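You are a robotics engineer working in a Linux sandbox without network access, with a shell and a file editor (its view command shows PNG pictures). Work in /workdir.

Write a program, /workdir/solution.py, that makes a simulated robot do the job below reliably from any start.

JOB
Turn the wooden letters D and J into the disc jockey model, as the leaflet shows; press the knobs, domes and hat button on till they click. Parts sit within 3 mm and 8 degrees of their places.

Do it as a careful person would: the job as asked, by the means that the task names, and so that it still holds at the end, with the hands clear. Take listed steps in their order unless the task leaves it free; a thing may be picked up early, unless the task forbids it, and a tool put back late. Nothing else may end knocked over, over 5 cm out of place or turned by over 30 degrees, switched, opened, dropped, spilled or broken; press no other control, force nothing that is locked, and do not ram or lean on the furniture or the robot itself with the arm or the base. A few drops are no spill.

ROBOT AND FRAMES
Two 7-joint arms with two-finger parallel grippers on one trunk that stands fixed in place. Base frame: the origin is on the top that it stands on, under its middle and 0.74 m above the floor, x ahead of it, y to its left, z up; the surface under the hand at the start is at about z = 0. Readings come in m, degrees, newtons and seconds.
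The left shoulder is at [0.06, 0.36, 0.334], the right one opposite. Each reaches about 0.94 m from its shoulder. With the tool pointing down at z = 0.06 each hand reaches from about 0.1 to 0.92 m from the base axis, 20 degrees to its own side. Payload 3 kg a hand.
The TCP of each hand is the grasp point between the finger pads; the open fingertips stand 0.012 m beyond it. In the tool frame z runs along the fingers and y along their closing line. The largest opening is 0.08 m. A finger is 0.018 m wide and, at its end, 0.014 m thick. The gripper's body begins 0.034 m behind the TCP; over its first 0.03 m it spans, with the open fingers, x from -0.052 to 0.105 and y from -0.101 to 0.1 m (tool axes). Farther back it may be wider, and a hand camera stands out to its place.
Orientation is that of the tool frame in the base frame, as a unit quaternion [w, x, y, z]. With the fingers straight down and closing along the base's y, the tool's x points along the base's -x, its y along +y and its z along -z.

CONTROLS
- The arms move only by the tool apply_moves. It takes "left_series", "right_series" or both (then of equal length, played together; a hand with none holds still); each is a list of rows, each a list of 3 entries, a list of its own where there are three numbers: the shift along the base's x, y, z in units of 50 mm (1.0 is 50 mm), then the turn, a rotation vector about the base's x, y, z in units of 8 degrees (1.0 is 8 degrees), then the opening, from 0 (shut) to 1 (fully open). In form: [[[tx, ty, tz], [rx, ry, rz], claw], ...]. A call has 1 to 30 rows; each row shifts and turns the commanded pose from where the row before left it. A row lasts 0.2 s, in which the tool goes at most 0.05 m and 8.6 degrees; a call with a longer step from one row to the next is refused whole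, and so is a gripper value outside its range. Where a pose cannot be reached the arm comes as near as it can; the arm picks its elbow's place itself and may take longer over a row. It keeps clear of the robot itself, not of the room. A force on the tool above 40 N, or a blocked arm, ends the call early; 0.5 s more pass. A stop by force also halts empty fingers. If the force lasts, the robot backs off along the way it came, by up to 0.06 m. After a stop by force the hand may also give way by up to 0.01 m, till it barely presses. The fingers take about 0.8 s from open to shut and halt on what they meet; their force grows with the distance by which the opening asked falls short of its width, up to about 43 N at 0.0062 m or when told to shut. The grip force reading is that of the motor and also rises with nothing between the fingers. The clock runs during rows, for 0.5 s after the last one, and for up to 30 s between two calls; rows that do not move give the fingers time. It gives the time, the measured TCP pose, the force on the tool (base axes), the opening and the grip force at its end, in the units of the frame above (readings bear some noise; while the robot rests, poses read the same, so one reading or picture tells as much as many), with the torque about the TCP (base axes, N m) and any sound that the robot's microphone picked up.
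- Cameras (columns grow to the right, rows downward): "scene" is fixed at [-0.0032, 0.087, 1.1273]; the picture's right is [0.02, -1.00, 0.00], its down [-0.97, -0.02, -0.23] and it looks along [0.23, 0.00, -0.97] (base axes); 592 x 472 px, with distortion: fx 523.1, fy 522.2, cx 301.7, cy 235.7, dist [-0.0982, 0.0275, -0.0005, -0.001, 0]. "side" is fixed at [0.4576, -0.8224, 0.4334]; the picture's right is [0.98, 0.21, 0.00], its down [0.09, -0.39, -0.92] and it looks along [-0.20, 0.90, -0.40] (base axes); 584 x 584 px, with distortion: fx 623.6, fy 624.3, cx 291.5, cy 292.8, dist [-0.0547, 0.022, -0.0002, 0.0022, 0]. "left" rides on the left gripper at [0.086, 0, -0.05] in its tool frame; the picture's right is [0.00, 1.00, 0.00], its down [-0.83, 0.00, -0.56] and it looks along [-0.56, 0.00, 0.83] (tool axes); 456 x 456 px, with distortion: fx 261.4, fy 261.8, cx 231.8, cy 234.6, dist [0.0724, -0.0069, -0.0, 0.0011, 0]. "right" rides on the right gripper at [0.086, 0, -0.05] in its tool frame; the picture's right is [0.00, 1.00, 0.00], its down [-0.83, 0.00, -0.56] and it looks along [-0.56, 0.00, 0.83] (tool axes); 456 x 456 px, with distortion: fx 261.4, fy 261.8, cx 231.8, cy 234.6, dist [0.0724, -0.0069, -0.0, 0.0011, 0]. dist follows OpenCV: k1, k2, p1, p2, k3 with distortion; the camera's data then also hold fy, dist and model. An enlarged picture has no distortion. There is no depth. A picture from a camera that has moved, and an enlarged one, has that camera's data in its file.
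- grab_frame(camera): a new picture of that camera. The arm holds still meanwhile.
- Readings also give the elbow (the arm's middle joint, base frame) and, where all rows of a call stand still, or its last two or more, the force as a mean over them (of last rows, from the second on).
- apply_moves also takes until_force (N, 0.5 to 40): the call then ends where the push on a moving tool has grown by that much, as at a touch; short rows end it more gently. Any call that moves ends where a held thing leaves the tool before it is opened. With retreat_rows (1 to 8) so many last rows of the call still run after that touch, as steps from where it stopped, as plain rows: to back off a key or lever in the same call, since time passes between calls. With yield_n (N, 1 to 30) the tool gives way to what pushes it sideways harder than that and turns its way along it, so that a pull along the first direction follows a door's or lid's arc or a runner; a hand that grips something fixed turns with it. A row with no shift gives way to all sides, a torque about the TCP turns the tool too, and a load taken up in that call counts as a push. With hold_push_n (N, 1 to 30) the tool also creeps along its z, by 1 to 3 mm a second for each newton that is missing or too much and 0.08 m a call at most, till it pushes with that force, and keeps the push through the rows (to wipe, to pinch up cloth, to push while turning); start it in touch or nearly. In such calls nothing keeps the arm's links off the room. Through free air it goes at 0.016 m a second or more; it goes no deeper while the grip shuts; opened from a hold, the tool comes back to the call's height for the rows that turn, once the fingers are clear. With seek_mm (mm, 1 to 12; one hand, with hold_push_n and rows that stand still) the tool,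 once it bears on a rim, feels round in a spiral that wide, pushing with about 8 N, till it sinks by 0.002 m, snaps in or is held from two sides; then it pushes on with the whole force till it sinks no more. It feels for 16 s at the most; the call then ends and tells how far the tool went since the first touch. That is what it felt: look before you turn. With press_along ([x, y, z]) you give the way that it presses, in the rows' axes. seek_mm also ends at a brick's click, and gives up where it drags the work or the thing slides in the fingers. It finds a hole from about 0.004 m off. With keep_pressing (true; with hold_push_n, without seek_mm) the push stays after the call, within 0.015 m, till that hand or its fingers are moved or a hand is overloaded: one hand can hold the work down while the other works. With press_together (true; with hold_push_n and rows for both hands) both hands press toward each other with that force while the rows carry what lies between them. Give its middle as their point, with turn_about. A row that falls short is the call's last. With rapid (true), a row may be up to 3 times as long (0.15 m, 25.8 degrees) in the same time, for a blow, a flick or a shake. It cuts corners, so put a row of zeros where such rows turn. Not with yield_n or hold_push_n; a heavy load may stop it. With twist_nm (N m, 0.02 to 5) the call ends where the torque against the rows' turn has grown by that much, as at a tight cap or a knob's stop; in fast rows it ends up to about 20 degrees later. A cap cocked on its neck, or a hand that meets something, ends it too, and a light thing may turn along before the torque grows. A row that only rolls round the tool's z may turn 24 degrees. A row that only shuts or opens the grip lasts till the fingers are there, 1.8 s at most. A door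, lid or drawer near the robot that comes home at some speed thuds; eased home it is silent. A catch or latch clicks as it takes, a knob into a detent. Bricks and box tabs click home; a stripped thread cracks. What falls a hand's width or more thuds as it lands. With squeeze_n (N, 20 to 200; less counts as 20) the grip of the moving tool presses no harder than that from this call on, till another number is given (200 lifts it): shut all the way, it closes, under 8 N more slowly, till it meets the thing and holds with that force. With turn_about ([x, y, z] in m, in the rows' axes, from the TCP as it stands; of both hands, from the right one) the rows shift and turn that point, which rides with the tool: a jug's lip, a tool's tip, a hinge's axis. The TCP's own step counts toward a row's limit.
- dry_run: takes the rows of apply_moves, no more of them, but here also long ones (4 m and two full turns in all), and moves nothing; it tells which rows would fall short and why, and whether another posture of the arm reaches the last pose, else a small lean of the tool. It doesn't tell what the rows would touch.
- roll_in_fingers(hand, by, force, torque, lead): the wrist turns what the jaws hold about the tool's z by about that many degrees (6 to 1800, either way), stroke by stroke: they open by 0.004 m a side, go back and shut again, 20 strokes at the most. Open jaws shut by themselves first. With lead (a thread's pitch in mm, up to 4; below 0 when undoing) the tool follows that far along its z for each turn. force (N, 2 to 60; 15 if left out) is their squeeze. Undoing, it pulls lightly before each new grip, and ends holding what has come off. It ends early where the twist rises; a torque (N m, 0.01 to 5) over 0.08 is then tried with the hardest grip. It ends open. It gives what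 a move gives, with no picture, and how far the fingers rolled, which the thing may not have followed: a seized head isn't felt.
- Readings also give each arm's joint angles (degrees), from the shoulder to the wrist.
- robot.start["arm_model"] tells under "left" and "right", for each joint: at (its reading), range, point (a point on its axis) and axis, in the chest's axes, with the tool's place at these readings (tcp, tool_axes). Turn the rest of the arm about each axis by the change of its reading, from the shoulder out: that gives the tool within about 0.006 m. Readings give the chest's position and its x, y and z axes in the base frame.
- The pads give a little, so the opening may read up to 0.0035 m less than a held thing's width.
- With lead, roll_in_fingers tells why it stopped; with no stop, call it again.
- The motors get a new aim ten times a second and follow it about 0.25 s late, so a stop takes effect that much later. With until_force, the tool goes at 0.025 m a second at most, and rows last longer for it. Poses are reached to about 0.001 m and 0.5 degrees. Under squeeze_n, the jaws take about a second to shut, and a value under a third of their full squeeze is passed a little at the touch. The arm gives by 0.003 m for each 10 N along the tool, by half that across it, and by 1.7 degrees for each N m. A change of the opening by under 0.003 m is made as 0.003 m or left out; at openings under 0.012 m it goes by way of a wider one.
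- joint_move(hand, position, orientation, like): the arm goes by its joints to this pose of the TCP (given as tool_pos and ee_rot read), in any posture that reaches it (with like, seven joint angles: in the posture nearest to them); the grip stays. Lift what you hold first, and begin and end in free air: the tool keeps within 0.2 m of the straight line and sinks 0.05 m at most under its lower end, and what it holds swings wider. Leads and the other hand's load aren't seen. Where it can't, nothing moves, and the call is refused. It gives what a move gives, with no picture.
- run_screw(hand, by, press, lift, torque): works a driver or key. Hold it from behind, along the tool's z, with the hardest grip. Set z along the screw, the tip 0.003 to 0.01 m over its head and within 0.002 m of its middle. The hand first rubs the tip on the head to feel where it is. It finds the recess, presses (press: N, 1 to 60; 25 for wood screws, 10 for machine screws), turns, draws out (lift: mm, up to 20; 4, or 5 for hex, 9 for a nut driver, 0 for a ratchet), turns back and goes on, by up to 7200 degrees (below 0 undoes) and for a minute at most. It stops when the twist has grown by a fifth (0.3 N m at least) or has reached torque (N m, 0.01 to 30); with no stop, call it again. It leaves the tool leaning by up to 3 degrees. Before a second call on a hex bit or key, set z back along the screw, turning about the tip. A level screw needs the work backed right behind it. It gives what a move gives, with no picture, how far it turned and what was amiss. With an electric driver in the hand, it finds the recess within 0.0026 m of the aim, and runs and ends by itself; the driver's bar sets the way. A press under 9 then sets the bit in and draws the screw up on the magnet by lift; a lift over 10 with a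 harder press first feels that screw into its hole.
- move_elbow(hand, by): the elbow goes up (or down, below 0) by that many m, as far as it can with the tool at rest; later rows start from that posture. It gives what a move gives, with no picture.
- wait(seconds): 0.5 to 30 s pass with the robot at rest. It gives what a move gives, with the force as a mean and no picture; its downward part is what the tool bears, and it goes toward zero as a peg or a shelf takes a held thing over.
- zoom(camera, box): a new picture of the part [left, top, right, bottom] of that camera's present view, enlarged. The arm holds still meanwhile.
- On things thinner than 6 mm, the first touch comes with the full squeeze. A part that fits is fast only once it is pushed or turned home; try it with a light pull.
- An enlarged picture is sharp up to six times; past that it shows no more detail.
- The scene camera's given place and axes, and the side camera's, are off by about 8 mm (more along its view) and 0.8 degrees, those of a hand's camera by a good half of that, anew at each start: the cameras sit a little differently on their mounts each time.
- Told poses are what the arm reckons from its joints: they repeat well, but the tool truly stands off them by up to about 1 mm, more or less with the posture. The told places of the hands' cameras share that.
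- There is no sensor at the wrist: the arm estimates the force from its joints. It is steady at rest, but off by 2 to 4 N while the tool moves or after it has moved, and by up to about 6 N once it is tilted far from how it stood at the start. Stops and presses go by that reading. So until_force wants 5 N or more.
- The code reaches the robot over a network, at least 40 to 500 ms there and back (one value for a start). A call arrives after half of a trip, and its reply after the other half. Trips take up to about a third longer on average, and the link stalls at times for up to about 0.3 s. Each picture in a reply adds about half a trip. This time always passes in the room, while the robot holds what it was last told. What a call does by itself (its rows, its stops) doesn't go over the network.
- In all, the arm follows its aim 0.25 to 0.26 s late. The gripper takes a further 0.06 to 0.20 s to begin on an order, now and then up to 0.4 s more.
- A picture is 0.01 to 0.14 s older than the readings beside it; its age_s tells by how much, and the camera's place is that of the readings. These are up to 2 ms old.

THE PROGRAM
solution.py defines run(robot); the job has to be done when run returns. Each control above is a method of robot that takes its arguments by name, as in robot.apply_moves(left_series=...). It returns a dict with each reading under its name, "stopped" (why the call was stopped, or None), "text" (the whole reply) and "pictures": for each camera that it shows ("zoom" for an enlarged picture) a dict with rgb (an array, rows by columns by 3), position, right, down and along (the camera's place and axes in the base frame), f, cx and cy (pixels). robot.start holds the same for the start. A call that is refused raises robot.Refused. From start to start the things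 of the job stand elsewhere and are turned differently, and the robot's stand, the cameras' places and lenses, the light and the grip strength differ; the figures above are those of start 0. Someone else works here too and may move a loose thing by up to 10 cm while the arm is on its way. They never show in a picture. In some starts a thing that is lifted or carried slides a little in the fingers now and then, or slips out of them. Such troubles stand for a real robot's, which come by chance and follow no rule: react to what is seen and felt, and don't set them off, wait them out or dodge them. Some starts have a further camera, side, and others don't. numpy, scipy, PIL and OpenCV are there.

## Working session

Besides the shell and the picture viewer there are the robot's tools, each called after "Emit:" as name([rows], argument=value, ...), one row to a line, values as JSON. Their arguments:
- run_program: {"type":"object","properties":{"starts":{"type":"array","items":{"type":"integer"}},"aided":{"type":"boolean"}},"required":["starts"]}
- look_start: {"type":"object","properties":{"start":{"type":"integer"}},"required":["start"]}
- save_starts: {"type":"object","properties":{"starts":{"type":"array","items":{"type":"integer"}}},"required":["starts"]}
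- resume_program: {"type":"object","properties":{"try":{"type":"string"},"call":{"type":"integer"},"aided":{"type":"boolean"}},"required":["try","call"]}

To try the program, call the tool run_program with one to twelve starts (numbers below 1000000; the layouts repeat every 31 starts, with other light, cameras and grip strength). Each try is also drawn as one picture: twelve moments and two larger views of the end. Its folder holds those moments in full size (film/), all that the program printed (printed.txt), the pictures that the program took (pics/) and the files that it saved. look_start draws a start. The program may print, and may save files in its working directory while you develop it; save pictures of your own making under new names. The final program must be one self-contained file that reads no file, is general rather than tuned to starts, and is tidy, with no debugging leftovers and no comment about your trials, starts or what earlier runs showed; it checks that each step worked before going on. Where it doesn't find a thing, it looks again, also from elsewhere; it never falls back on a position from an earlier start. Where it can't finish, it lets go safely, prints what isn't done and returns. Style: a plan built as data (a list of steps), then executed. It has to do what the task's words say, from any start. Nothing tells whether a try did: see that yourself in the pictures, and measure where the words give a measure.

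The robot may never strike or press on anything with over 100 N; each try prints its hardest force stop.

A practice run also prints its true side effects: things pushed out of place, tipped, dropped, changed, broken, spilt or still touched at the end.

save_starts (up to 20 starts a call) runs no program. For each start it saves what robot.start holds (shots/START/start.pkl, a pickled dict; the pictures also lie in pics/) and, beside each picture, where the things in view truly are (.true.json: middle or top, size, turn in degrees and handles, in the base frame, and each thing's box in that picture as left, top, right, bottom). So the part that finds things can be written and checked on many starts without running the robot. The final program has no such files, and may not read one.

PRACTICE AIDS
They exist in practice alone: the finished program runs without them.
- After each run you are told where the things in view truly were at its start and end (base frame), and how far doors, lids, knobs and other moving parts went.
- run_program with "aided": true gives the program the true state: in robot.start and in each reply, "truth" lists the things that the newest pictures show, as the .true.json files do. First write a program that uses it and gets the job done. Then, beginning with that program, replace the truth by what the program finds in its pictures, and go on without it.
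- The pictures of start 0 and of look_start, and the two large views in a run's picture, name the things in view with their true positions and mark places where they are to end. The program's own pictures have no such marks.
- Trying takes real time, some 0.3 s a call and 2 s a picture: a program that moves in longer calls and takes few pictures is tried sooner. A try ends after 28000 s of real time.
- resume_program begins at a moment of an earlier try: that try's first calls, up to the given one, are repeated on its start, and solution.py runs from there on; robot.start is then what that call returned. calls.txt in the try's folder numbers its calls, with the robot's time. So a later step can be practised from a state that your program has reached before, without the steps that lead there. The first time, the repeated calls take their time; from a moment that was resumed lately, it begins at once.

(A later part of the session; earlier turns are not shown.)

```bash
cd /workdir; cat src/75_plan.py src/80_work.py src/90_run.py
```

```text
# ----------------------------------------------------------------------------
# The plan, in the leaflet's order
# ----------------------------------------------------------------------------

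@dataclass(eq=False)
class Step:
    name: str
    kind: Kind
    seat: tuple          # where its socket's mouth comes to lie, in mm in the stage's frame
    depth: float         # how far the peg reaches into it, in mm
    after: tuple = ()    # the steps that it stands on
    clicks: bool = False

    def body(self, stage):
        return Body(self.kind, stage.pose @ frame(pos=np.array(self.seat) * MM), self)


PLAN = [
    Step('left desk leg', LEG, (-43, -42, 18), 11),
    Step('right desk leg', LEG, (43, -42, 18), 11),
    Step('desk top', DESK, (0, -42, 58), 21, ('left desk leg', 'right desk leg')),
    Step('left record', RECORD, (-43, -42, 68), 11, ('desk top',)),
    Step('right record', RECORD, (43, -42, 68), 11, ('desk top',)),
    Step('mixer', MIXER, (0, -42, 68), 7, ('desk top',)),
    Step('rear knob', KNOB, (0, -29, 82), 7, ('mixer',), clicks=True),
    Step('front knob', KNOB, (0, -55, 82), 7, ('mixer',), clicks=True),
    Step('trousers', TROUSERS, (0, 24, 18), 10.2),
    Step('shirt', SHIRT, (0, 24, 64), 10, ('trousers',)),
    Step('reaching arm', REACHING_ARM, (-27, 24, 88), 10, ('shirt',)),
    Step('raised arm', RAISED_ARM, (27, 24, 88), 10, ('shirt',)),
    Step('J head', HEAD, (0, 24, 103), 9, ('shirt',)),
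    Step('D hat', HAT, (0, 24, 157), 7, ('J head',)),
    Step('headphones', HEADPHONES, (0, 24, 191.6), 15.4, ('D hat',)),
    Step('hat button', BUTTON, (0, 24, 200.3), 7, ('headphones',), clicks=True),
    Step('left speaker', SPEAKER, (-96, 30, 18), 10.2),
    Step('right speaker', SPEAKER, (96, 30, 18), 10.2),
    Step('left dome', DOME, (-96, 30, 80), 8, ('left speaker',), clicks=True),
    Step('right dome', DOME, (96, 30, 80), 8, ('right speaker',), clicks=True),
]


# ----------------------------------------------------------------------------
# Taking a part, and leaving it
# ----------------------------------------------------------------------------

TOUCH_FORCE, GENTLE_FORCE, FIRM_FORCE, CLICK_FORCE = 5, 9, 18, 31
STIFFNESS = 3200  # of the arm, in N/m
HOME = 0.0025     # a push that ends within this of its goal has got there


class Watch:
    """Follows a group of bodies through the pictures of one approach."""

    def __init__(self, cell, name, bodies, prior, pivot):
        self.cell, self.name, self.bodies, self.prior, self.pivot = cell, name, bodies, prior, pivot
        self.views, self.motion = [], np.eye(4)

    def add(self, view):
        self.views.append(view)
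        bodies = [body.moved(self.motion) for body in self.bodies]
        fit = fit_edges([(view, bodies) for view in self.views], self.cell.near(self.pivot, without=self.bodies), self.prior,
                        WIDE_REACHES if len(self.views) < 3 else WIDE_REACHES[1:], 300, pivot=carry(self.motion, self.pivot))
        self.motion = fit.motion @ self.motion
        say('   watch', diff(frame(pos=self.pivot), self.motion @ frame(pos=self.pivot)), 'share %.2f last %.2f of %.0f' % (fit.share, fit.last_share, fit.support[-1, 1]), 'sd', (np.sqrt(np.diag(fit.covariance))[:3] / MM).round(2))  #D
        keep(view, [body.moved(self.motion) for body in self.bodies], self.cell.near(self.pivot, without=self.bodies))  #D
        if fit.refutes(self.cell.least_share):
            raise Setback(f'the {self.name} is not where it was')


def without_spin(part, motion):
    """The part after a motion, but not spun about its axis if it is round."""
    moved = part.moved(motion)
    if part.kind.turns == ROUND:
        moved.pose[:3, :3] = rot_onto(part.pose[:3, 2], moved.pose[:3, 2]) @ part.pose[:3, :3]
    return moved


def see_load(hand, around=np.zeros((0, 3))):
    """Takes a picture of the load and of some points, and finds how it sits in the fingers: as gripped, or slid."""
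    view = hand.zoom_on(np.vstack([hand.load.moved(hand.pose).cloud, around]), 0.02 if len(around) else 0.012)
    view.riders.pop()
    gripped, pivot = hand.gripped.moved(view.tool), view.tool[:3, 3]

    def fitted(part, shift, angle, reaches):
        fit = fit_edges([(view, [part])], (), spread(shift, angle, view.tool), reaches, 300, 0.05, pivot=pivot)
        return fit, without_spin(part, fit.motion)

    def slid(part):
        return fitted(part, (5, 0.4, 5), (5, 15, 5), (9, 6) + WIDE_REACHES)

    firm, loose = fitted(gripped, (0.6, 0.3, 0.6), (1, 2.5, 1), (2.5,) + FINE_REACHES), slid(gripped)
    fit, part = loose if loose[0].share > firm[0].share + 0.1 else firm
    if fit.refutes(0.75):
        motions = hand.cell.rng.normal(0, [5 * MM, 0, 5 * MM, 10 * DEG, 40 * DEG, 10 * DEG], (24, 6))
        starts = view.tool @ nudged(np.eye(4), motions, np.zeros(3)) @ hand.gripped.pose
        best = max((slid(Body(part.kind, pose)) for pose in starts), key=lambda option: option[0].evidence)
        fit, part = best if best[0].evidence > max(1.25 * fit.evidence, 15) else (fit, part)
    view.riders.append(part)
    hand.load = part.moved(inverse(view.tool))
    say('   load', diff(hand.gripped.pose, hand.load.pose), 'firm %.2f slid %.2f got %.2f of %.0f' % (firm[0].share, loose[0].share, fit.share, fit.support[0, 1]))  #D
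    keep(view, [part], [])  #D
    if not alike(part.kind, hand.load.pose, hand.gripped.pose, 2 * MM, 4 * DEG):
        hand.gripped = hand.load
    hand.load_in_doubt = fit.refutes(hand.cell.least_share)
    return view


def close_in(cell, move):
    """Brings a hand to a part, picture by picture, and strikes it off the loose ones; gives it as last seen."""
    hand, lane = move.hand, move.lanes[0]
    say('nudge' if lane.slide.any() else 'take', desc(move.part), hand.side, 'cost %.2f' % move.cost, 'w %.0f' % (lane.width / MM), 'lean', *('%.0f' % (np.arccos(np.clip(-l.pose[2, 2], -1, 1)) / DEG) for l in move.lanes), (lane.slide / MM).round() if lane.slide.any() else '' if move.target.final else 'aside')  #D
    hand.grip(lane.width + SLACK)
    hand.enter(lane)
    cell.loose.remove(move.part)
    part = lane.part
    watch = Watch(cell, 'part', [part], spread((4, 4, 1.5), (2, 2, 6)), part.centre)
    for distance in (STANDOFF, 0, None):
        watch.add(hand.zoom_on(part.cloud, 0.012))
        part = flattened(without_spin(lane.part, watch.motion))
        if distance is not None:
            if not lane.allows(part.pose @ lane.grasp):
                cell.loose.append(part)
                raise NoWay('the part lies otherwise than planned for')
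            hand.creep(backed(part.pose @ lane.grasp, distance))
    return part


def take(cell, move):
    """Picks up a part and lifts it into free air. If that fails, the part is left to be found anew."""
    hand, lane, part = move.hand, move.lanes[0], close_in(cell, move)
    hand.grip(0)
    miss = inverse(hand.pose) @ part.pose @ lane.grasp
    say('   miss', diff(np.eye(4), miss), 'width %.1f force %.0f' % (hand.opening / MM, hand.reading('grip_force')), hand.reading('contact_force'))  #D
    if not -PAD_GIVE < hand.opening - lane.width < 2 * MM:
        hand.grip(lane.width + SLACK)
        raise Setback('the fingers did not close on the part')
    kept = frame(turn(1, vector_of(miss[:3, :3])[1]), miss[:3, 3] * [1, 0, 1])
    hand.load = hand.gripped = Body(part.kind, kept @ inverse(lane.grasp))
    hand.load_width, hand.misfits = lane.width, 0
    hand.trail = [shifted(hand.pose, lane.ways[1][-1][:3, 3] - lane.pose[:3, 3])]
    hand.glide(shifted(hand.pose, 6 * MM * UP), 0.02)
    hand.back_out()
    see_load(hand)


def let_go(hand, lane):
    """Opens the fingers and draws them back; gives the part as it was left."""
    part, hand.load = hand.load.moved(hand.pose), None
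    hand.grip(lane.width + SLACK)
    offset = hand.pose[:3, 3] - lane.pose[:3, 3]
    hand.trail = [frame(hand.pose[:3, :3], lane.ways[1][-1][:3, 3] + offset)]
    hand.glide(backed(hand.pose), 0.03)
    return part


def push(hand, goal, force):
    """Pushes down to a pose until a force has built up, and eases off; gives how far short of the pose it ended."""
    aim = shifted(goal, -(force / STIFFNESS + MM) * UP)
    stopped = hand.glide(aim, 0.012, until_force=force)
    reached = hand.pose
    say('   push %d' % force, bool(stopped), diff(goal, reached), hand.reading('contact_force'), sounds(hand.cell))  #D
    if not stopped:
        hand.play(hand.rows(reached[:3, 3] - aim[:3, 3], np.zeros(3), 2))
    return reached[2, 3] - goal[2, 3]


def footing(cell, step):
    """The stage and the parts on which a step's part stands, directly or not."""
    names = set(step.after)
    for earlier in PLAN[::-1]:
        if earlier.name in names:
            names.update(earlier.after)
    return [body for body in cell.model if body.step is None or body.step.name in names]


def line_up(cell, hand, step, lane):
    """Brings the load to just over its peg, picture by picture; gives the tool's pose with the part home."""
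    hand.enter(lane)
    seat, depth = lane.part.pose, step.depth * MM
    watch = Watch(cell, 'model', footing(cell, step), spread((3, 3, 1.5), (0.3, 0.3, 1.5)), seat[:3, 3])
    for height in (18 * MM, 5 * MM, 1 * MM):
        watch.add(see_load(hand, carry(seat, np.outer([0, depth], Z))))
        seat = level(watch.motion, watch.pivot) @ lane.part.pose
        goal = seat @ inverse(hand.load.pose)
        if hand.load_in_doubt:
            raise NoWay('it is not clear how the part sits in the fingers')
        if not lane.allows(goal):
            break
        if hand.pose[2, 3] > goal[2, 3] + depth + height:
            hand.creep(shifted(goal, (depth + height) * UP))
    cell.move_model(watch.motion, watch.pivot)
    if not lane.allows(goal):
        raise NoWay('the part or the model has shifted')
    return goal


def fit_on(cell, hand, step, lane):
    """Pushes the load home on its peg, no harder than it takes, lets go and looks at it."""
    goal, snaps = line_up(cell, hand, step, lane), cell.snaps
    hand.trail.append(hand.pose)
    hand.misfits += 1
    short = push(hand, goal, GENTLE_FORCE)
    if short > HOME or (step.clicks and cell.snaps == snaps):
        short = push(hand, shifted(hand.pose, (goal[2, 3] - hand.pose[2, 3]) * UP), FIRM_FORCE)
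    on_peg = step.depth * MM - HOME if step.clicks else HOME
    if short > on_peg:
        hand.play(hand.rows(np.zeros(3), np.zeros(3), 3), hold_push_n=12, press_along=[0, 0, -1], seek_mm=3)
        short = hand.pose[2, 3] - goal[2, 3]
        say('   seek', diff(goal, hand.pose), sounds(cell))  #D
    if short > on_peg:
        raise Setback('the part does not go home')
    let_go(hand, lane)
    cell.model.append(step.body(cell.model[0]))
    cell.clicked[step] = cell.snaps > snaps
    view = hand.zoom_on(cell.model[-1].cloud, 0.02)
    hand.back_out()
    if not cell.verify(cell.model[-1], [view]):
        raise Setback('the part does not sit as it should')


def press_home(cell, step):
    """Presses on a part with the shut fingertips until it clicks."""
    part, snaps = cell.placed(step), cell.snaps
    move = plan_press(cell, part)
    hand, lane = move.hand, move.lanes[0]
    hand.grip(0)
    hand.enter(lane)
    watch = Watch(cell, 'model', footing(cell, step), spread((3, 3, 1.5), (0.3, 0.3, 1.5)), part.centre)
    watch.add(hand.zoom_on(part.cloud, 0.04))
    above = level(watch.motion, watch.pivot) @ lane.pose
    hand.creep(backed(above))
    hand.creep(above)
    hand.trail.append(hand.pose)
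    for force in (CLICK_FORCE, CLICK_FORCE + 6):
        if cell.snaps == snaps:
            short = push(hand, shifted(above, -HOVER * UP), force)
    cell.clicked[step] = cell.snaps > snaps or abs(short) < HOME
    hand.back_out()
    if not cell.clicked[step]:
        raise Setback('the part does not click')


def nudge(cell, move):
    """Pushes a part over the table with a fingertip; it is then to be found anew."""
    hand, lane, part = move.hand, move.lanes[0], close_in(cell, move)
    hand.glide(shifted(hand.pose, lane.slide), 0.025, until_force=GUARD_FORCE)
    say('   nudged', diff(lane.pose, hand.pose), hand.reading('contact_force'), sounds(cell))  #D
    eased = shifted(hand.pose, -3 * MM * unit(lane.slide))
    hand.trail = [shifted(eased, (lane.ways[1][-1][2, 3] - eased[2, 3]) * UP), eased]
    hand.shunned.append(lane.pose)
    cell.cast_doubt(part.centre + lane.slide)
    hand.back_out()


def set_down(cell, hand, lane):
    """Lowers the load onto a free spot until it touches and lets go; it is then to be found anew."""
    hand.enter(lane)
    see_load(hand)
    goal = lane.part.pose @ inverse(hand.load.pose)
    goal = goal if lane.allows(goal) and not hand.load_in_doubt else lane.pose
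    hand.trail.append(hand.pose)
    if not hand.glide(shifted(goal, 0.012 * UP), 0.025, until_force=GUARD_FORCE):
        push(hand, goal, TOUCH_FORCE)
    cell.cast_doubt(let_go(hand, lane).centre)
    hand.back_out()


# ----------------------------------------------------------------------------
# Carrying out the plan
# ----------------------------------------------------------------------------

ATTEMPTS = (16, 24)  # for each step, in the first pass over the plan and by the end of the second


def prepare(cell):
    """Finds the table, how the hands' cameras sit, the stage and the parts."""
    if not cell.hands[-1].calibrated:
        cell.first_look()
        for hand in cell.hands:
            hand.calibrate()
    views = cell.survey()
    cell.find_furniture(views)
    if not cell.model:
        raise NoWay('the stage was not found')
    cell.identify(views, cell.table_middle, TABLE[1] / 2)
    if cell.missing():
        cell.review_table()


def clear_up(cell):
    """Brings the hands into free air, and looks again wherever something has gone wrong."""
    for hand in cell.hands:
        hand.back_out()
    if not cell.model:
        prepare(cell)
    while cell.doubts:
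        cell.review(cell.doubts.pop())


def deliver(cell, hand, step):
    """Fits a hand's load in its place if that can be done as it is held; else puts it down."""
    lane = None
    if step and hand.load.kind is step.kind and hand.misfits < 2 and not hand.load_in_doubt:
        lane = lane_to(hand, final_target(cell, step))
    if lane:
        fit_on(cell, hand, step, lane)
    else:
        set_down(cell, hand, lane_aside(hand))


def carry_out(cell, move, step):
    """Pushes a part, or takes it and leaves it at its target."""
    if move.lanes[0].slide.any():
        nudge(cell, move)
        return
    take(cell, move)
    if not move.target.final and move.part.kind is step.kind:
        cell.stops[step] += 1
    lane = not move.target.final and not move.hand.load_in_doubt and lane_to(move.hand, move.target)
    if lane:
        set_down(cell, move.hand, lane)
    else:
        deliver(cell, move.hand, step)


def advance(cell, step):
    """Does the next thing that a step calls for. A part that has fallen on the stage is taken before its twin."""
    holding, parts = [hand for hand in cell.hands if hand.load], [part for part in cell.loose if part.kind is step.kind]
    if holding:
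        deliver(cell, holding[0], step)
    elif cell.placed(step):
        press_home(cell, step)
    elif parts:
        fallen = [part for part in parts if cell.floor_under(part.centre) > 10 * MM]
        carry_out(cell, plan_rescue(cell, step) or plan_fetch(cell, step, fallen or parts), step)
    else:
        cell.review_table()


def attempt(cell, name, action, *arguments):
    """Tries an action; notes what went wrong, if anything, so that the next attempt goes another way."""
    try:
        clear_up(cell)
        action(cell, *arguments)
        return True
    except Exception as trouble:
        say('TROUBLE', name, repr(trouble), '' if isinstance(trouble, Setback) else traceback.format_exc())  #D
        print(f'{name}: {trouble}')
        cell.note_setback(look_again=not isinstance(trouble, NoWay))
        return False


def work_on(cell, step):
    """Advances a step, unless a new look has shown that it is done or that an earlier one isn't."""
    if step is cell.next_step():
        advance(cell, step)


def assemble(cell):
    """Works through the plan, always on the first step that is open; looks the model over at the end."""
    for cell.patience in ATTEMPTS:
        for _ in range(3):
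            while step := cell.next_step():
                say('==', step.name, cell.attempts[step])  #D
                attempt(cell, step.name, work_on, step)
                cell.attempts[step] += 1
                if cell.done(step):
                    cell.forget_setbacks()
                    checkpoint(cell, 's%d' % PLAN.index(step))  #D
            if attempt(cell, 'inspection', Cell.inspect) and not cell.next_step():
                break
        if all(map(cell.done, PLAN)):
            return


def finish(cell):
    """Puts down what is still held, and takes the hands out of the way."""
    for hand in cell.hands:
        if hand.load:
            deliver(cell, hand, None)
    for hand in cell.hands:
        hand.park()


def run(robot):
    cell = resumed(robot) or Cell(robot)  #D
    cell = Cell(robot)  #F
    if any(attempt(cell, 'finding the things', clear_up) for _ in range(4)):
        checkpoint(cell, 'stock')  #D
        assemble(cell)
        any(attempt(cell, 'finishing', finish) for _ in range(4))
    undone = [step.name for step in PLAN if not cell.done(step)]
    print('Not done: ' + ', '.join(undone) if undone else 'The disc jockey model is complete.')
    say('END', undone, 'rss', __import__('resource').getrusage(0).ru_maxrss // 1024)  #D
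```

```bash
cd /workdir; cat src/65_reach.py
```

```text
# ----------------------------------------------------------------------------
# Choosing grasps, and the lanes along which a hand comes and goes
# ----------------------------------------------------------------------------

SLACK = 0.008     # the fingers open so much wider than the part
STANDOFF = 0.04   # the empty hand comes and goes so far along its fingers
LEAST_GAP = 0.0008
HAND_UNDERSIDE = np.array([[(x, y, z) for x, y, z in (
    (0.108, 0.01 * s, -0.047), (0.016, 0.1 * s, -0.0335), (-0.016, 0.1 * s, -0.0335), (0.029, 0.1 * s, -0.055),
    (-0.029, 0.1 * s, -0.055), (-0.05, 0.015 * s, -0.044))] for s in np.linspace(-1, 1, 21)])
PAD_OFFSETS = np.array([*itertools.product((0, -4, 4), [0], (2, 5, 7, 8.7)), *itertools.product((-6, 6), [0], (7.5, 9))])


@dataclass(eq=False)
class Grasps:
    """Tool poses in a part's frame, with the width that each holds, its cost, and which of them are turned alike."""
    poses: np.ndarray
    widths: np.ndarray
    costs: np.ndarray
    groups: np.ndarray

    @staticmethod
    def single(pose, width):
        return Grasps(pose[None], np.array([width]), np.zeros(1), np.zeros(1, int))


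@lru_cache
def grasps_of(kind):
    """Grasps all round each pinch of a kind in which the pads meet nothing else. Deep, central and near the socket is cheap."""
    found, cloud = [], kind.shape.cloud.astype(np.float32)
    ways = itertools.product(enumerate(kind.pinches), np.arange(24) * 15 * DEG, (0, np.pi))
    for group, ((rank, (axis, width, places)), angle, flip) in enumerate(ways):
        across = unit(np.cross(axis, Z if abs(axis[2]) < 0.99 else X))
        rot = np.c_[across, axis, np.cross(across, axis)] @ turn(1, angle) @ turn(2, flip)
        for place, offset in itertools.product(np.array(places), PAD_OFFSETS):
            pose = frame(rot, (place - rot @ offset) * MM)
            fingers, hand = hand_distances(cloud, pose, width * MM + SLACK)
            if fingers > 1.5 * MM and hand > 2 * MM and hand_distances(cloud, pose, width * MM)[0] > -0.9 * MM:
                cost = 0.04 * rank + 0.012 * offset[0] ** 2 + 0.004 * offset[2] ** 2 + 0.012 * norm(place[:2])
                found.append((pose, width * MM, cost, group))
    return Grasps(*map(np.array, zip(*found)))


def backed(pose, distance=STANDOFF):
    return pose @ frame(pos=-distance * Z)


def stations(start, end, step):
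    """Poses along a straight way, at most a step apart, without its start."""
    count = int(gap(start, end)[0] / step) + 1
    return frame(start[:3, :3], np.linspace(start[:3, 3], end[:3, 3], count + 1)[1:])


def tightness(gaps, least):
    """The cost of gaps at the fingers and at the hand's body; infinite if they are too narrow."""
    if gaps[0] < least or gaps[1] < least + 2 * MM:
        return np.inf
    return 150 * max(0, 3 * MM - gaps[0]) + 80 * max(0, 9 * MM - gaps[1])


def follow_ways(chain, space, q, ways, least=0.01):
    """Where postures end up along each of several ways from one pose, and the cost of close calls and wild swings."""
    ends, room, berth, swing = [], np.full(len(q), np.inf), np.full(len(q), np.inf), np.zeros(len(q))
    for way in ways:
        here = q
        for pose in way:
            before, distance = here, gap(chain.tool(here), pose)[0]
            here, fine = chain.follow(here, pose)
            outer, own = space.arm_gaps(chain, here)
            room = np.minimum.reduce([room, outer, own - 0.008, np.where(fine, 0.25 * chain.margin(here), 0)])
            berth = np.minimum(berth, own)
            swing = np.maximum(swing, travel_of(before, here) / np.maximum(distance, 0.02))
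        ends.append(here)
    costs = 30 * np.maximum(0.025 - room, 0) + 20 * np.maximum(0.055 - berth, 0) + 0.2 * np.maximum(swing - 5, 0)
    return ends, np.where(room > least, costs, np.inf)


def lane_postures(chain, space, pose, ways):
    """The postures at the far end of the first way from which the arm gets along all, with their costs, the best first."""
    q, valid = chain.solve(pose[None], 24)
    q = q[valid]
    q = q[np.minimum(*space.arm_gaps(chain, q)) > 0.006] if len(q) else q
    if not len(q):
        return q, np.zeros(0)
    ends, costs = follow_ways(chain, space, q, [[pose, *way] for way in ways])
    costs += chain.awkwardness(q)
    order = np.argsort(costs)[:np.isfinite(costs).sum()]
    return ends[0][order], costs[order]


def least_awkwardness(chain, poses):
    solutions = (chain.solve(chunk, 12) for chunk in np.array_split(poses, len(poses) // 400 + 1))
    return np.concatenate([np.where(valid, chain.awkwardness(q), np.inf).min(1) for q, valid in solutions])


@dataclass
class Lane:
    """How a hand gets to a part and away."""
    part: Body
    grasp: np.ndarray      # the tool's pose in the part's frame
    width: float
    ways: list             # tool poses from the part out to the entry, and out to the exit
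    space: Space           # what stands close by
    slide: np.ndarray      # by which the part is pushed over the table, if at all
    postures: np.ndarray = None  # in which the arm may enter, the best first

    @property
    def pose(self):
        return self.part.pose @ self.grasp

    def allows(self, pose):
        """Whether the lane still serves for a pose a little off the one that it was made for."""
        distance, angle = gap(pose, self.pose)
        planned, actual = (self.space.hand_gaps(p, self.width + SLACK) for p in (self.pose, pose))
        return distance < 8 * MM and angle < 8 * DEG and np.all(actual > np.minimum(planned - 2 * MM, 0))


class Site:
    """The ways in which one hand can get at a part in any of several poses at one place, to take it or to leave it.

    A table holds the costs by grasp and pose; its entries rise as they are checked, first for the hand, then for the arm.
    With a slide, the hand pushes the part so far over the table before it lifts.
    """

    def __init__(self, hand, part, part_poses, grasps, placing, least_gap=LEAST_GAP, given_costs=0, slide=0 * X):
        cell = hand.cell
        self.hand, self.part, self.grasps, self.placing, self.least_gap = hand, part, grasps, placing, least_gap
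        self.slide = slide
        self.parts = [Body(part.kind, pose) for pose in part_poses]
        self.space = cell.space(hand, hand.other.rest_posture(), more=self.parts[:1], without=[part])
        self.around = cell.near(self.parts[0].centre, 0.19 + norm(slide), without=[part])
        cloth = cell.cloth[cKDTree(self.parts[0].cloud).query(cell.cloth, distance_upper_bound=0.04)[0] > 0.03]
        self.close = Space(self.around, cloth, self.space.corner, None)
        leans = np.arccos(np.clip(-grasps.poses[:, :3, 2] @ part_poses[:, 2, :3].T, -1, 1))
        costs = given_costs + 0.4 * (leans / (45 * DEG)) ** 2
        rows, columns = np.nonzero(np.isfinite(costs) & (leans < 100 * DEG))
        poses = part_poses[columns] @ grasps.poses[rows]
        hopeful = self.in_the_open(poses, grasps.widths[rows] + SLACK)
        entries, poses = (rows[hopeful], columns[hopeful]), poses[hopeful]
        _, first, family = np.unique(grasps.groups[entries[0]] * len(part_poses) + entries[1],
                                     return_index=True, return_inverse=True)
        self.awkwardness = np.full(costs.shape, np.inf)
        self.awkwardness[entries] = least_awkwardness(hand.chain, poses[first])[family]
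        self.costs = costs + self.awkwardness
        self.costs[entries] += cell.rng.normal(0, cell.whim, len(first))[family]
        for pose in hand.shunned:
            distance, angle = gap(poses, pose)
            self.costs[entries] += 2 * np.exp(-(distance / 0.03) ** 2 - (angle / (20 * DEG)) ** 2)
        self.checks_left, self.misgivings, self.lanes = np.full(costs.shape, 2), np.zeros(costs.shape), {}

    @property
    def barred(self):
        """A column that is infinite for the grasps that are of no use here, and zero for the others."""
        return np.where(np.isfinite(self.costs).any(1, keepdims=True), 0, np.inf)

    def in_the_open(self, poses, openings):
        """A quick sieve: the indices of the poses in which the fingers are above their floor and the hand above all else."""
        origin, tops, kept = self.parts[0].centre - 0.3, np.zeros((150, 150)), np.arange(len(poses))

        def cells(points):
            return tuple(np.moveaxis(np.clip((points - origin)[..., :2] / 0.004, 0, 149).astype(int), -1, 0))

        np.maximum.at(tops, cells(self.close.points), self.close.points[:, 2])
        for corner, side in itertools.product(box_corners(FINGER_BOXES[:1])[1::2], (1, -1)):
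            tips = carry(poses[kept], corner * [1, side, 1]) + poses[kept, :3, 1] * side * openings[kept, None] / 2
            kept = kept[tips[:, 2] - self.hand.cell.floor_under(tips) > self.least_gap]
        for corners in HAND_UNDERSIDE:
            points = carry(poses[kept], corners)
            kept = kept[np.all(points[..., 2] > tops[cells(points)] + self.least_gap + 2 * MM, -1)]
        return kept

    def refine(self, entry):
        rise = self.check_arm(entry) if entry in self.lanes else self.check_hand(entry)
        self.costs[entry] += rise
        self.checks_left[entry] -= 1

    def check_hand(self, entry):
        part, grasp, width = self.parts[entry[1]], self.grasps.poses[entry[0]], self.grasps.widths[entry[0]]
        pose, load = part.pose @ grasp, Body(part.kind, inverse(grasp))
        end, opening = shifted(pose, self.slide), width + SLACK
        loaded = opening if self.slide.any() else width

        def passage(start, end, opening, step=0.018, by_part=True):
            for station in stations(start, end, step):
                gaps = self.close.hand_gaps(station, opening)
                if by_part:
                    gaps = np.minimum(gaps, np.add(hand_distances(part.cloud, station, opening), 0.5 * MM))
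                yield tightness(gaps, self.least_gap)

        def costs():
            yield from passage(pose, pose, opening)
            yield from passage(pose, standoff, opening)
            yield from passage(pose, end, loaded, 0.01, by_part=False) if self.slide.any() else ()
            riders = np.vstack([finger_balls(loaded), load_balls(load)])
            tops.append(self.close.clear_above(shifted(end, STANDOFF * UP), riders))
            yield from passage(end, tops[0], loaded, by_part=False)
            tops.append(self.space.clear_above(standoff, finger_balls(opening)))
            yield from passage(standoff, tops[1], opening)

        standoff, tops, worst = backed(pose), [], 0
        for cost in costs():
            worst = max(worst, cost)
            if np.isinf(worst):
                return worst
        sweep = stations(pose, end, 0.06) if self.slide.any() else []
        ways = [[*sweep, *stations(end, tops[0], 0.06)], [standoff, *stations(standoff, tops[1], 0.06)]]
        self.lanes[entry] = Lane(part, grasp, width, ways if self.placing else ways[::-1], self.close, self.slide)
        return worst + self.blindness(part, pose, width)

    def blindness(self, part, pose, width):
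        """A cost for what the camera would miss, from just above: of the part, or of what lies round its seat."""
        hover = shifted(pose, 0.02 * UP)
        eye, screens = carry(hover, CAMERA_MOUNT[:3, 3]), finger_bodies(FINGER, hover, width)
        points = part.cloud[::len(part.shape.cloud) // 12]
        if self.placing:
            seat = part.pose[:3, 3]
            points = np.vstack([seat + 0.005 * UP + turn(2, np.arange(6) * 60 * DEG) @ (r * X) for r in (0.007, 0.018)])
            screens.append(part.moved(frame(pos=0.02 * UP)))
        return 0.8 * np.mean(nearest_depth(self.around + screens, eye, points - eye) < 0.93)

    def check_arm(self, entry):
        lane = self.lanes[entry]
        lane.postures, costs = lane_postures(self.hand.chain, self.space, lane.pose, lane.ways)
        if not len(costs):
            self.misgivings[self.grasps.groups == self.grasps.groups[entry[0]], entry[1]] += 0.7
        return costs[0] - self.awkwardness[entry] if len(costs) else np.inf


def best_lanes(sites, limit=np.inf, effort=3000, haste=0.1):
    """The cheapest grasp that passes all checks at all sites: its cost and its lane at each.

    Each check that an entry has yet to pass counts against it by a growing haste, so that not all near equals are tried.
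    """
    grasp_costs = sites[0].grasps.costs
    rows = np.arange(len(grasp_costs))
    for _ in range(effort):
        rows = rows[grasp_costs[rows] + sum(site.costs[rows].min(1) for site in sites) < limit]
        if not len(rows):
            break
        ranks = [site.costs[rows] + (haste + site.misgivings[rows] / 2) * site.checks_left[rows] for site in sites]
        best = np.argmin(grasp_costs[rows] + sum(rank.min(1) for rank in ranks))
        entries = {site: (rows[best], rank[best].argmin()) for site, rank in zip(sites, ranks)}
        site = max(sites, key=lambda site: site.checks_left[entries[site]])
        if not site.checks_left[entries[site]]:
            return (grasp_costs[rows[best]] + sum(site.costs[entries[site]] for site in sites),
                    [site.lanes[entries[site]] for site in sites])
        site.refine(entries[site])
        haste += 0.002 * np.isfinite(site.costs[entries[site]])
    return np.inf, None
```

```bash
cd /workdir; cat src/78_moves.py
```

```text
# ----------------------------------------------------------------------------
# Planning the moves of a part
# ----------------------------------------------------------------------------

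EASY = 1.3        # a move that costs less is taken without looking for a better one
STOP_COST = 2.0   # of putting a part down and taking it again
HASTY = 0.6       # a search with so much haste takes about the first way that it finds
TIP_COST = 0.7    # of letting it drop the last bit into its rest
YAWS = frame(turn(2, np.arange(12) * 30 * DEG))
HOVER = 0.007


@dataclass
class Target:
    """Poses at one place, any of which will do for a part, each with the cost of what remains from there."""
    poses: np.ndarray
    costs: np.ndarray
    final: bool = False


@dataclass
class Move:
    cost: float = np.inf
    hand: Hand = None
    part: Body = None
    lanes: list = None  # where it is taken and where it is left
    target: Target = None


def cheapest(moves):
    return min(moves, key=lambda move: move.cost, default=Move())


def takings_of(cell, part, least_gap=LEAST_GAP, shift=0 * X):
    """The sites of those hands that can take a part as it lies, or after a shift; the better placed first."""
    poses = shifted(cell.settled(part), shift) @ part.kind.symmetries
    sites = (Site(hand, part, poses, grasps_of(part.kind), False, least_gap) for hand in cell.hands_for(part.centre))
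    return [site for site in sites if best_lanes([site], haste=HASTY)[1]]


def leaving(taking, target):
    """The site at which a part, taken at another, is left at a target."""
    return Site(taking.hand, taking.part, target.poses, taking.grasps, True, LEAST_GAP, taking.barred + target.costs)


def plan_move(takings, target, limit=np.inf):
    """The best way to bring a part to a target in one grasp, if it costs less than a limit."""
    best = Move()
    for taking in takings:
        if best.cost > target.costs.min() + EASY:
            cost, lanes = best_lanes([taking, leaving(taking, target)], min(best.cost, limit))
            best = cheapest([best, Move(cost, taking.hand, taking.part, lanes, target)])
    return best


def resting_poses(spot, rest):
    return shifted(YAWS @ rest, spot + 0.3 * MM * UP)


def stopover(cell, part, spot, rest, target):
    """A rest on a spot as a target, in those turns from which one more grasp leads to the next target; or None."""
    costs = np.full(len(YAWS), np.inf)
    for hand in cell.hands_for(spot):
        taking = Site(hand, part, resting_poses(spot, rest), grasps_of(part.kind), False)
        sites = [taking, leaving(taking, target)]
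        while (found := best_lanes(sites, costs.min() + 1.5, 300, HASTY))[1]:
            index = taking.parts.index(found[1][0].part)
            costs[index], taking.costs[:, index] = min(costs[index], found[0]), np.inf
    usable, releases = np.isfinite(costs), [rest, *part.kind.tipped(rest)]
    if usable.any():
        return Target(np.concatenate([resting_poses(spot, release)[usable] for release in releases]),
                      np.concatenate([costs[usable] + STOP_COST + TIP_COST * (release is not rest) for release in releases]))


def plan_way(cell, takings, goal, direct=True):
    """The first move of the cheapest way to a goal, with up to two stops on the table."""
    part, best, targets = takings[0].part, plan_move(takings, goal) if direct else Move(), [goal]
    rests = [rest for rest in part.kind.rests if rest[2, 2] > -0.5]
    for count in (1, 2):
        stops = []
        for target, spot, rest in itertools.product(targets, cell.free_spots(part), rests):
            if best.cost > count * (STOP_COST + 2 * EASY):
                if stop := stopover(cell, part, spot, rest, target):
                    stops.append(stop)
                    best = cheapest([best, plan_move(takings, stop, best.cost)])
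        targets = sorted(stops, key=lambda stop: stop.costs.min())[:1]
    return best


def final_target(cell, step):
    poses = step.body(cell.model[0]).pose @ step.kind.symmetries
    return Target(poses, np.zeros(len(poses)), final=True)


def choose_move(cell, step, parts, least_gap):
    """The move that brings a step on, with any of some parts."""
    goal, options = final_target(cell, step), [takings for part in parts if (takings := takings_of(cell, part, least_gap))]
    move = cheapest(plan_move(takings, goal, EASY + STOP_COST * (1 + cell.stops[step])) for takings in options)
    return move if move.lanes else cheapest(plan_way(cell, takings, goal) for takings in options)


def last_step_for(part):
    return next(step for step in PLAN[::-1] if step.kind is part.kind)


def plan_aside(cell, part):
    """A move that puts a part on a free spot until its turn comes."""
    takings = takings_of(cell, part)
    return plan_way(cell, takings, final_target(cell, last_step_for(part)), direct=False) if takings else Move()


def gets_hemmed_in(cell, part):
    """Whether a part would be out of reach behind the model by the time that it is needed."""
    earlier = PLAN[:PLAN.index(last_step_for(part))]
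    if norm(part.centre - cell.model[0].centre) > 0.25 or len(earlier) < 2:
        return False
    with cell.supposing(cell.model[:1] + [step.body(cell.model[0]) for step in earlier],
                        [other for other in cell.loose if last_step_for(other) not in earlier]):
        return not takings_of(cell, part)


def blockers(cell, step, parts):
    """The other loose parts that bar the best move for a step."""
    with cell.supposing(cell.model, parts):
        lanes = choose_move(cell, step, parts, LEAST_GAP).lanes or []
    places = [(place, lane.width + SLACK) for lane in lanes for way in lane.ways
              for start, end in zip([lane.pose, *way], way) for place in (start, *stations(start, end, 0.018))]
    return [other for other in cell.loose if other not in parts
            and any(np.isinf(tightness(hand_distances(other.cloud, *place), LEAST_GAP)) for place in places)]


def lane_to(hand, target):
    """The lane along which a hand can leave its load at a target, or None."""
    grasp = Grasps.single(inverse(hand.load.pose), hand.load_width)
    for least_gap in (LEAST_GAP, -1 * MM):
        lanes = best_lanes([Site(hand, hand.load, target.poses, grasp, True, least_gap, target.costs)])[1]
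        if lanes:
            return lanes[0]


def lane_aside(hand):
    """A lane that leaves the load on a free spot: on a face if that can be, else as it hangs from the fingers."""
    hanging = hand.load.moved(frame(TOOL_DOWN))
    lowest = min(hanging.cloud[:, 2].min(), -FINGER_BOXES[0, 1, 2] - 2 * MM)
    rests = [] if hand.load_in_doubt else [rest for rest in hand.load.kind.rests if rest[2, 2] > -0.5]
    for rest in rests + [shifted(hanging.pose, -lowest * UP)]:
        for spot in hand.cell.free_spots(hand.load, 4):
            if lane := lane_to(hand, Target(resting_poses(spot, rest), np.zeros(len(YAWS)))):
                return lane
    raise NoWay('there is no room to put the part down')


def touches(part, point):
    """Ways to hold the shut fingertips just over a point on a part, as grasps without a width."""
    tips, found = FINGER_BOXES[0, 1] * np.array([(1, 1, 1), (1, -1, 1), (-1, 1, 1), (-1, -1, 1)]), []
    for group, angles in enumerate(itertools.product(range(0, 360, 15), range(-45, 46, 15), (-12, 0, 12))):
        yaw, lean, roll = np.array(angles) * DEG
        rot = turn(2, yaw) @ TOOL_DOWN @ turn(1, lean) @ turn(0, roll)
        pose = frame(rot, point - rot @ tips[tips @ rot[2] < (tips @ rot[2]).min() + 0.1 * MM].mean(0))
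        if min(hand_distances(part.cloud, pose, 0)) > -3 * MM:
            found.append((inverse(part.pose) @ shifted(pose, HOVER * UP), 0.0, 1.5 * abs(lean) + 5 * abs(roll), group))
    return Grasps(*map(np.array, zip(*found)))


def plan_press(cell, part):
    """A way to press on the top of a round part."""
    grasps, best = touches(part, carry(part.pose, part.shape.high[2] * Z)), Move()
    for hand in cell.hands_for(part.centre):
        cost, lanes = best_lanes([Site(hand, part, part.pose[None], grasps, False)], best.cost - 0.3)
        best = cheapest([best, Move(cost, hand, part, lanes)])
    if not best.lanes:
        raise NoWay('there is no way to press on the part')
    return best


def free_slides(cell, part):
    """Distinct shifts by which a part can slide without running into anything; to the roomiest place first."""
    points, slides = part.cloud[spread_out(part.cloud, 80)], []
    others = cell.near(part.centre, without=[part])
    cloth = cKDTree(np.vstack([cell.cloth, UP]))
    tall = np.vstack([cell.cloth] + [body.cloud for body in others])
    tall = cKDTree(np.vstack([tall[tall[:, 2] > 0.03], UP])[:, :2])
    for direction in turn(2, np.arange(24) * 15 * DEG) @ X:
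        shifts = np.outer(np.arange(0, 0.121, 0.005), direction)
        swept = points + shifts[:, None]
        gaps = np.array([cloth.query(swept)[0].min(1)]
                        + [body.shape.depth(carry(inverse(body.pose), swept)).min(1) for body in others])
        free = np.all(gaps > np.minimum(gaps[:, :1], 2 * MM) - 1 * MM, 0) & cell.on_table(part.centre + shifts, 0.05)
        slides += list(shifts[np.logical_and.accumulate(free)][6::3])
    slides = np.reshape(slides, (-1, 3))
    merits = np.minimum(tall.query((part.centre + slides)[:, :2])[0], 0.12) - 0.3 * norm(slides)
    merits += cell.rng.normal(0, 0.05 * cell.whim, len(slides))
    while np.isfinite(merits).any():
        best = slides[merits.argmax()]
        merits[norm(slides - best) < 0.35 * norm(best)] = -np.inf
        yield best


def last_passage(points, boxes, way):
    """How far points have to go along a way until the last has left some boxes, and which point that is."""
    times = (boxes[:, :, None] - points) / np.where(np.abs(way) < 1e-6, 1e-6, way)
    entries, exits = times.min(1).max(-1), times.max(1).min(-1)
    exits = np.where(entries < exits, exits, -np.inf).max(0)
    return exits.max(), exits.argmax()


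def pushes(part, slide):
    """Ways to hold a fingertip low behind a part, the hand shut or wide open, as grasps. Square on and central is cheap."""
    way, points, found = unit(slide), part.cloud[spread_out(part.cloud, 200)], []
    middle = np.r_[carry(part.pose, part.kind.middle)[:2], points[:, 2].min()]
    pair, finger = FINGER_BOXES.copy(), FINGER_BOXES + MAX_OPENING / 2 * Y
    pair[:, 0, 1] = -pair[:, 1, 1]
    pushers = [(0, pair, 0)] + [(MAX_OPENING, np.sort(finger * [1, side, 1], 1), side * roll * DEG)
                                for side in (1, -1) for roll in (0, 15)]
    ways = itertools.product(np.arange(24) * 15 * DEG, np.arange(-45, 46, 15) * DEG, pushers)
    for group, (yaw, lean, (opening, boxes, roll)) in enumerate(ways):
        rot = turn(2, np.arctan2(way[1], way[0]) + yaw) @ TOOL_DOWN @ turn(1, lean) @ turn(0, roll)
        tip = box_corners(boxes[:1]) @ rot.T
        tip = tip[tip[:, 2] < tip[:, 2].min() + 0.1 * MM].mean(0)
        for aside, height in itertools.product((0, 0.01, -0.01), (2.5 * MM, 8.5 * MM)):
            place = middle + aside * np.cross(UP, way) + height * UP - tip
            (clear, _), (firm, contact) = (last_passage((points - place) @ rot, boxes + [[-margin], [margin]], way @ rot)
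                                           for margin in (3 * MM, -2 * MM))
            if firm > max(clear - 0.4 * norm(slide), -1):
                cost = (abs(np.sin(2 * yaw)) + 60 * abs(aside) + 50 * height + 0.5 * bool(opening) + 20 * (clear - firm)
                        + 2 * abs(roll) + 60 * max(0, points[contact, 2] - middle[2] - 0.02))
                found.append((inverse(part.pose) @ frame(rot, place - clear * way), opening - SLACK, cost, group))
    return Grasps(*map(np.array, zip(*found)))


def plan_slide(cell, part, slide):
    """The best way to push a part by a given shift."""
    lying = Body(part.kind, cell.settled(part))
    grasps, best = pushes(lying, slide), Move()
    for hand in cell.hands_for(part.centre):
        cost, lanes = best_lanes([Site(hand, part, lying.pose[None], grasps, False, slide=slide)], best.cost - 0.5, 800, 0.2)
        best = cheapest([best, Move(cost, hand, part, lanes)])
    return best


def plan_nudge(cell, part):
    """A way to push a part to where it can be taken; else the first stretch of such a way, or any way at all."""
    def slides():
        stretches, others = [], []
        for slide in itertools.islice(free_slides(cell, part), 16):
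            if takings_of(cell, part, shift=slide):
                yield slide
                stretches += [0.03 * unit(slide)] * int(norm(slide) > 0.04)
            else:
                others.append(slide)
        yield from stretches + others

    return next((move for slide in slides() if (move := plan_slide(cell, part, slide)).lanes), Move())


def plan_rescue(cell, step):
    """A move that brings out a part of a later step which the growing model would hem in, if there is one."""
    for part in cell.loose:
        if part.kind is not step.kind and part not in cell.vetted and cell.rescues < 6:
            cell.vetted.append(part)
            if gets_hemmed_in(cell, part):
                cell.rescues += 1
                move = plan_aside(cell, part)
                move = move if move.lanes else plan_nudge(cell, part)
                if move.lanes:
                    return move


def plan_fetch(cell, step, parts):
    """The move for one of some parts; failing that, one that makes room for it, or one that passes by a hair."""
    move = choose_move(cell, step, parts, LEAST_GAP)
    if not move.lanes and cell.attempts[step] % 4 < 3:
        move = cheapest(plan_aside(cell, other) for other in blockers(cell, step, parts))
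        move = move if move.lanes else cheapest(plan_nudge(cell, part) for part in parts)
    move = move if move.lanes else choose_move(cell, step, parts, -1.5 * MM)
    if not move.lanes:
        cell.attempts[step] += 4  #D
        raise Setback('there is no way to take the part')
    return move
```

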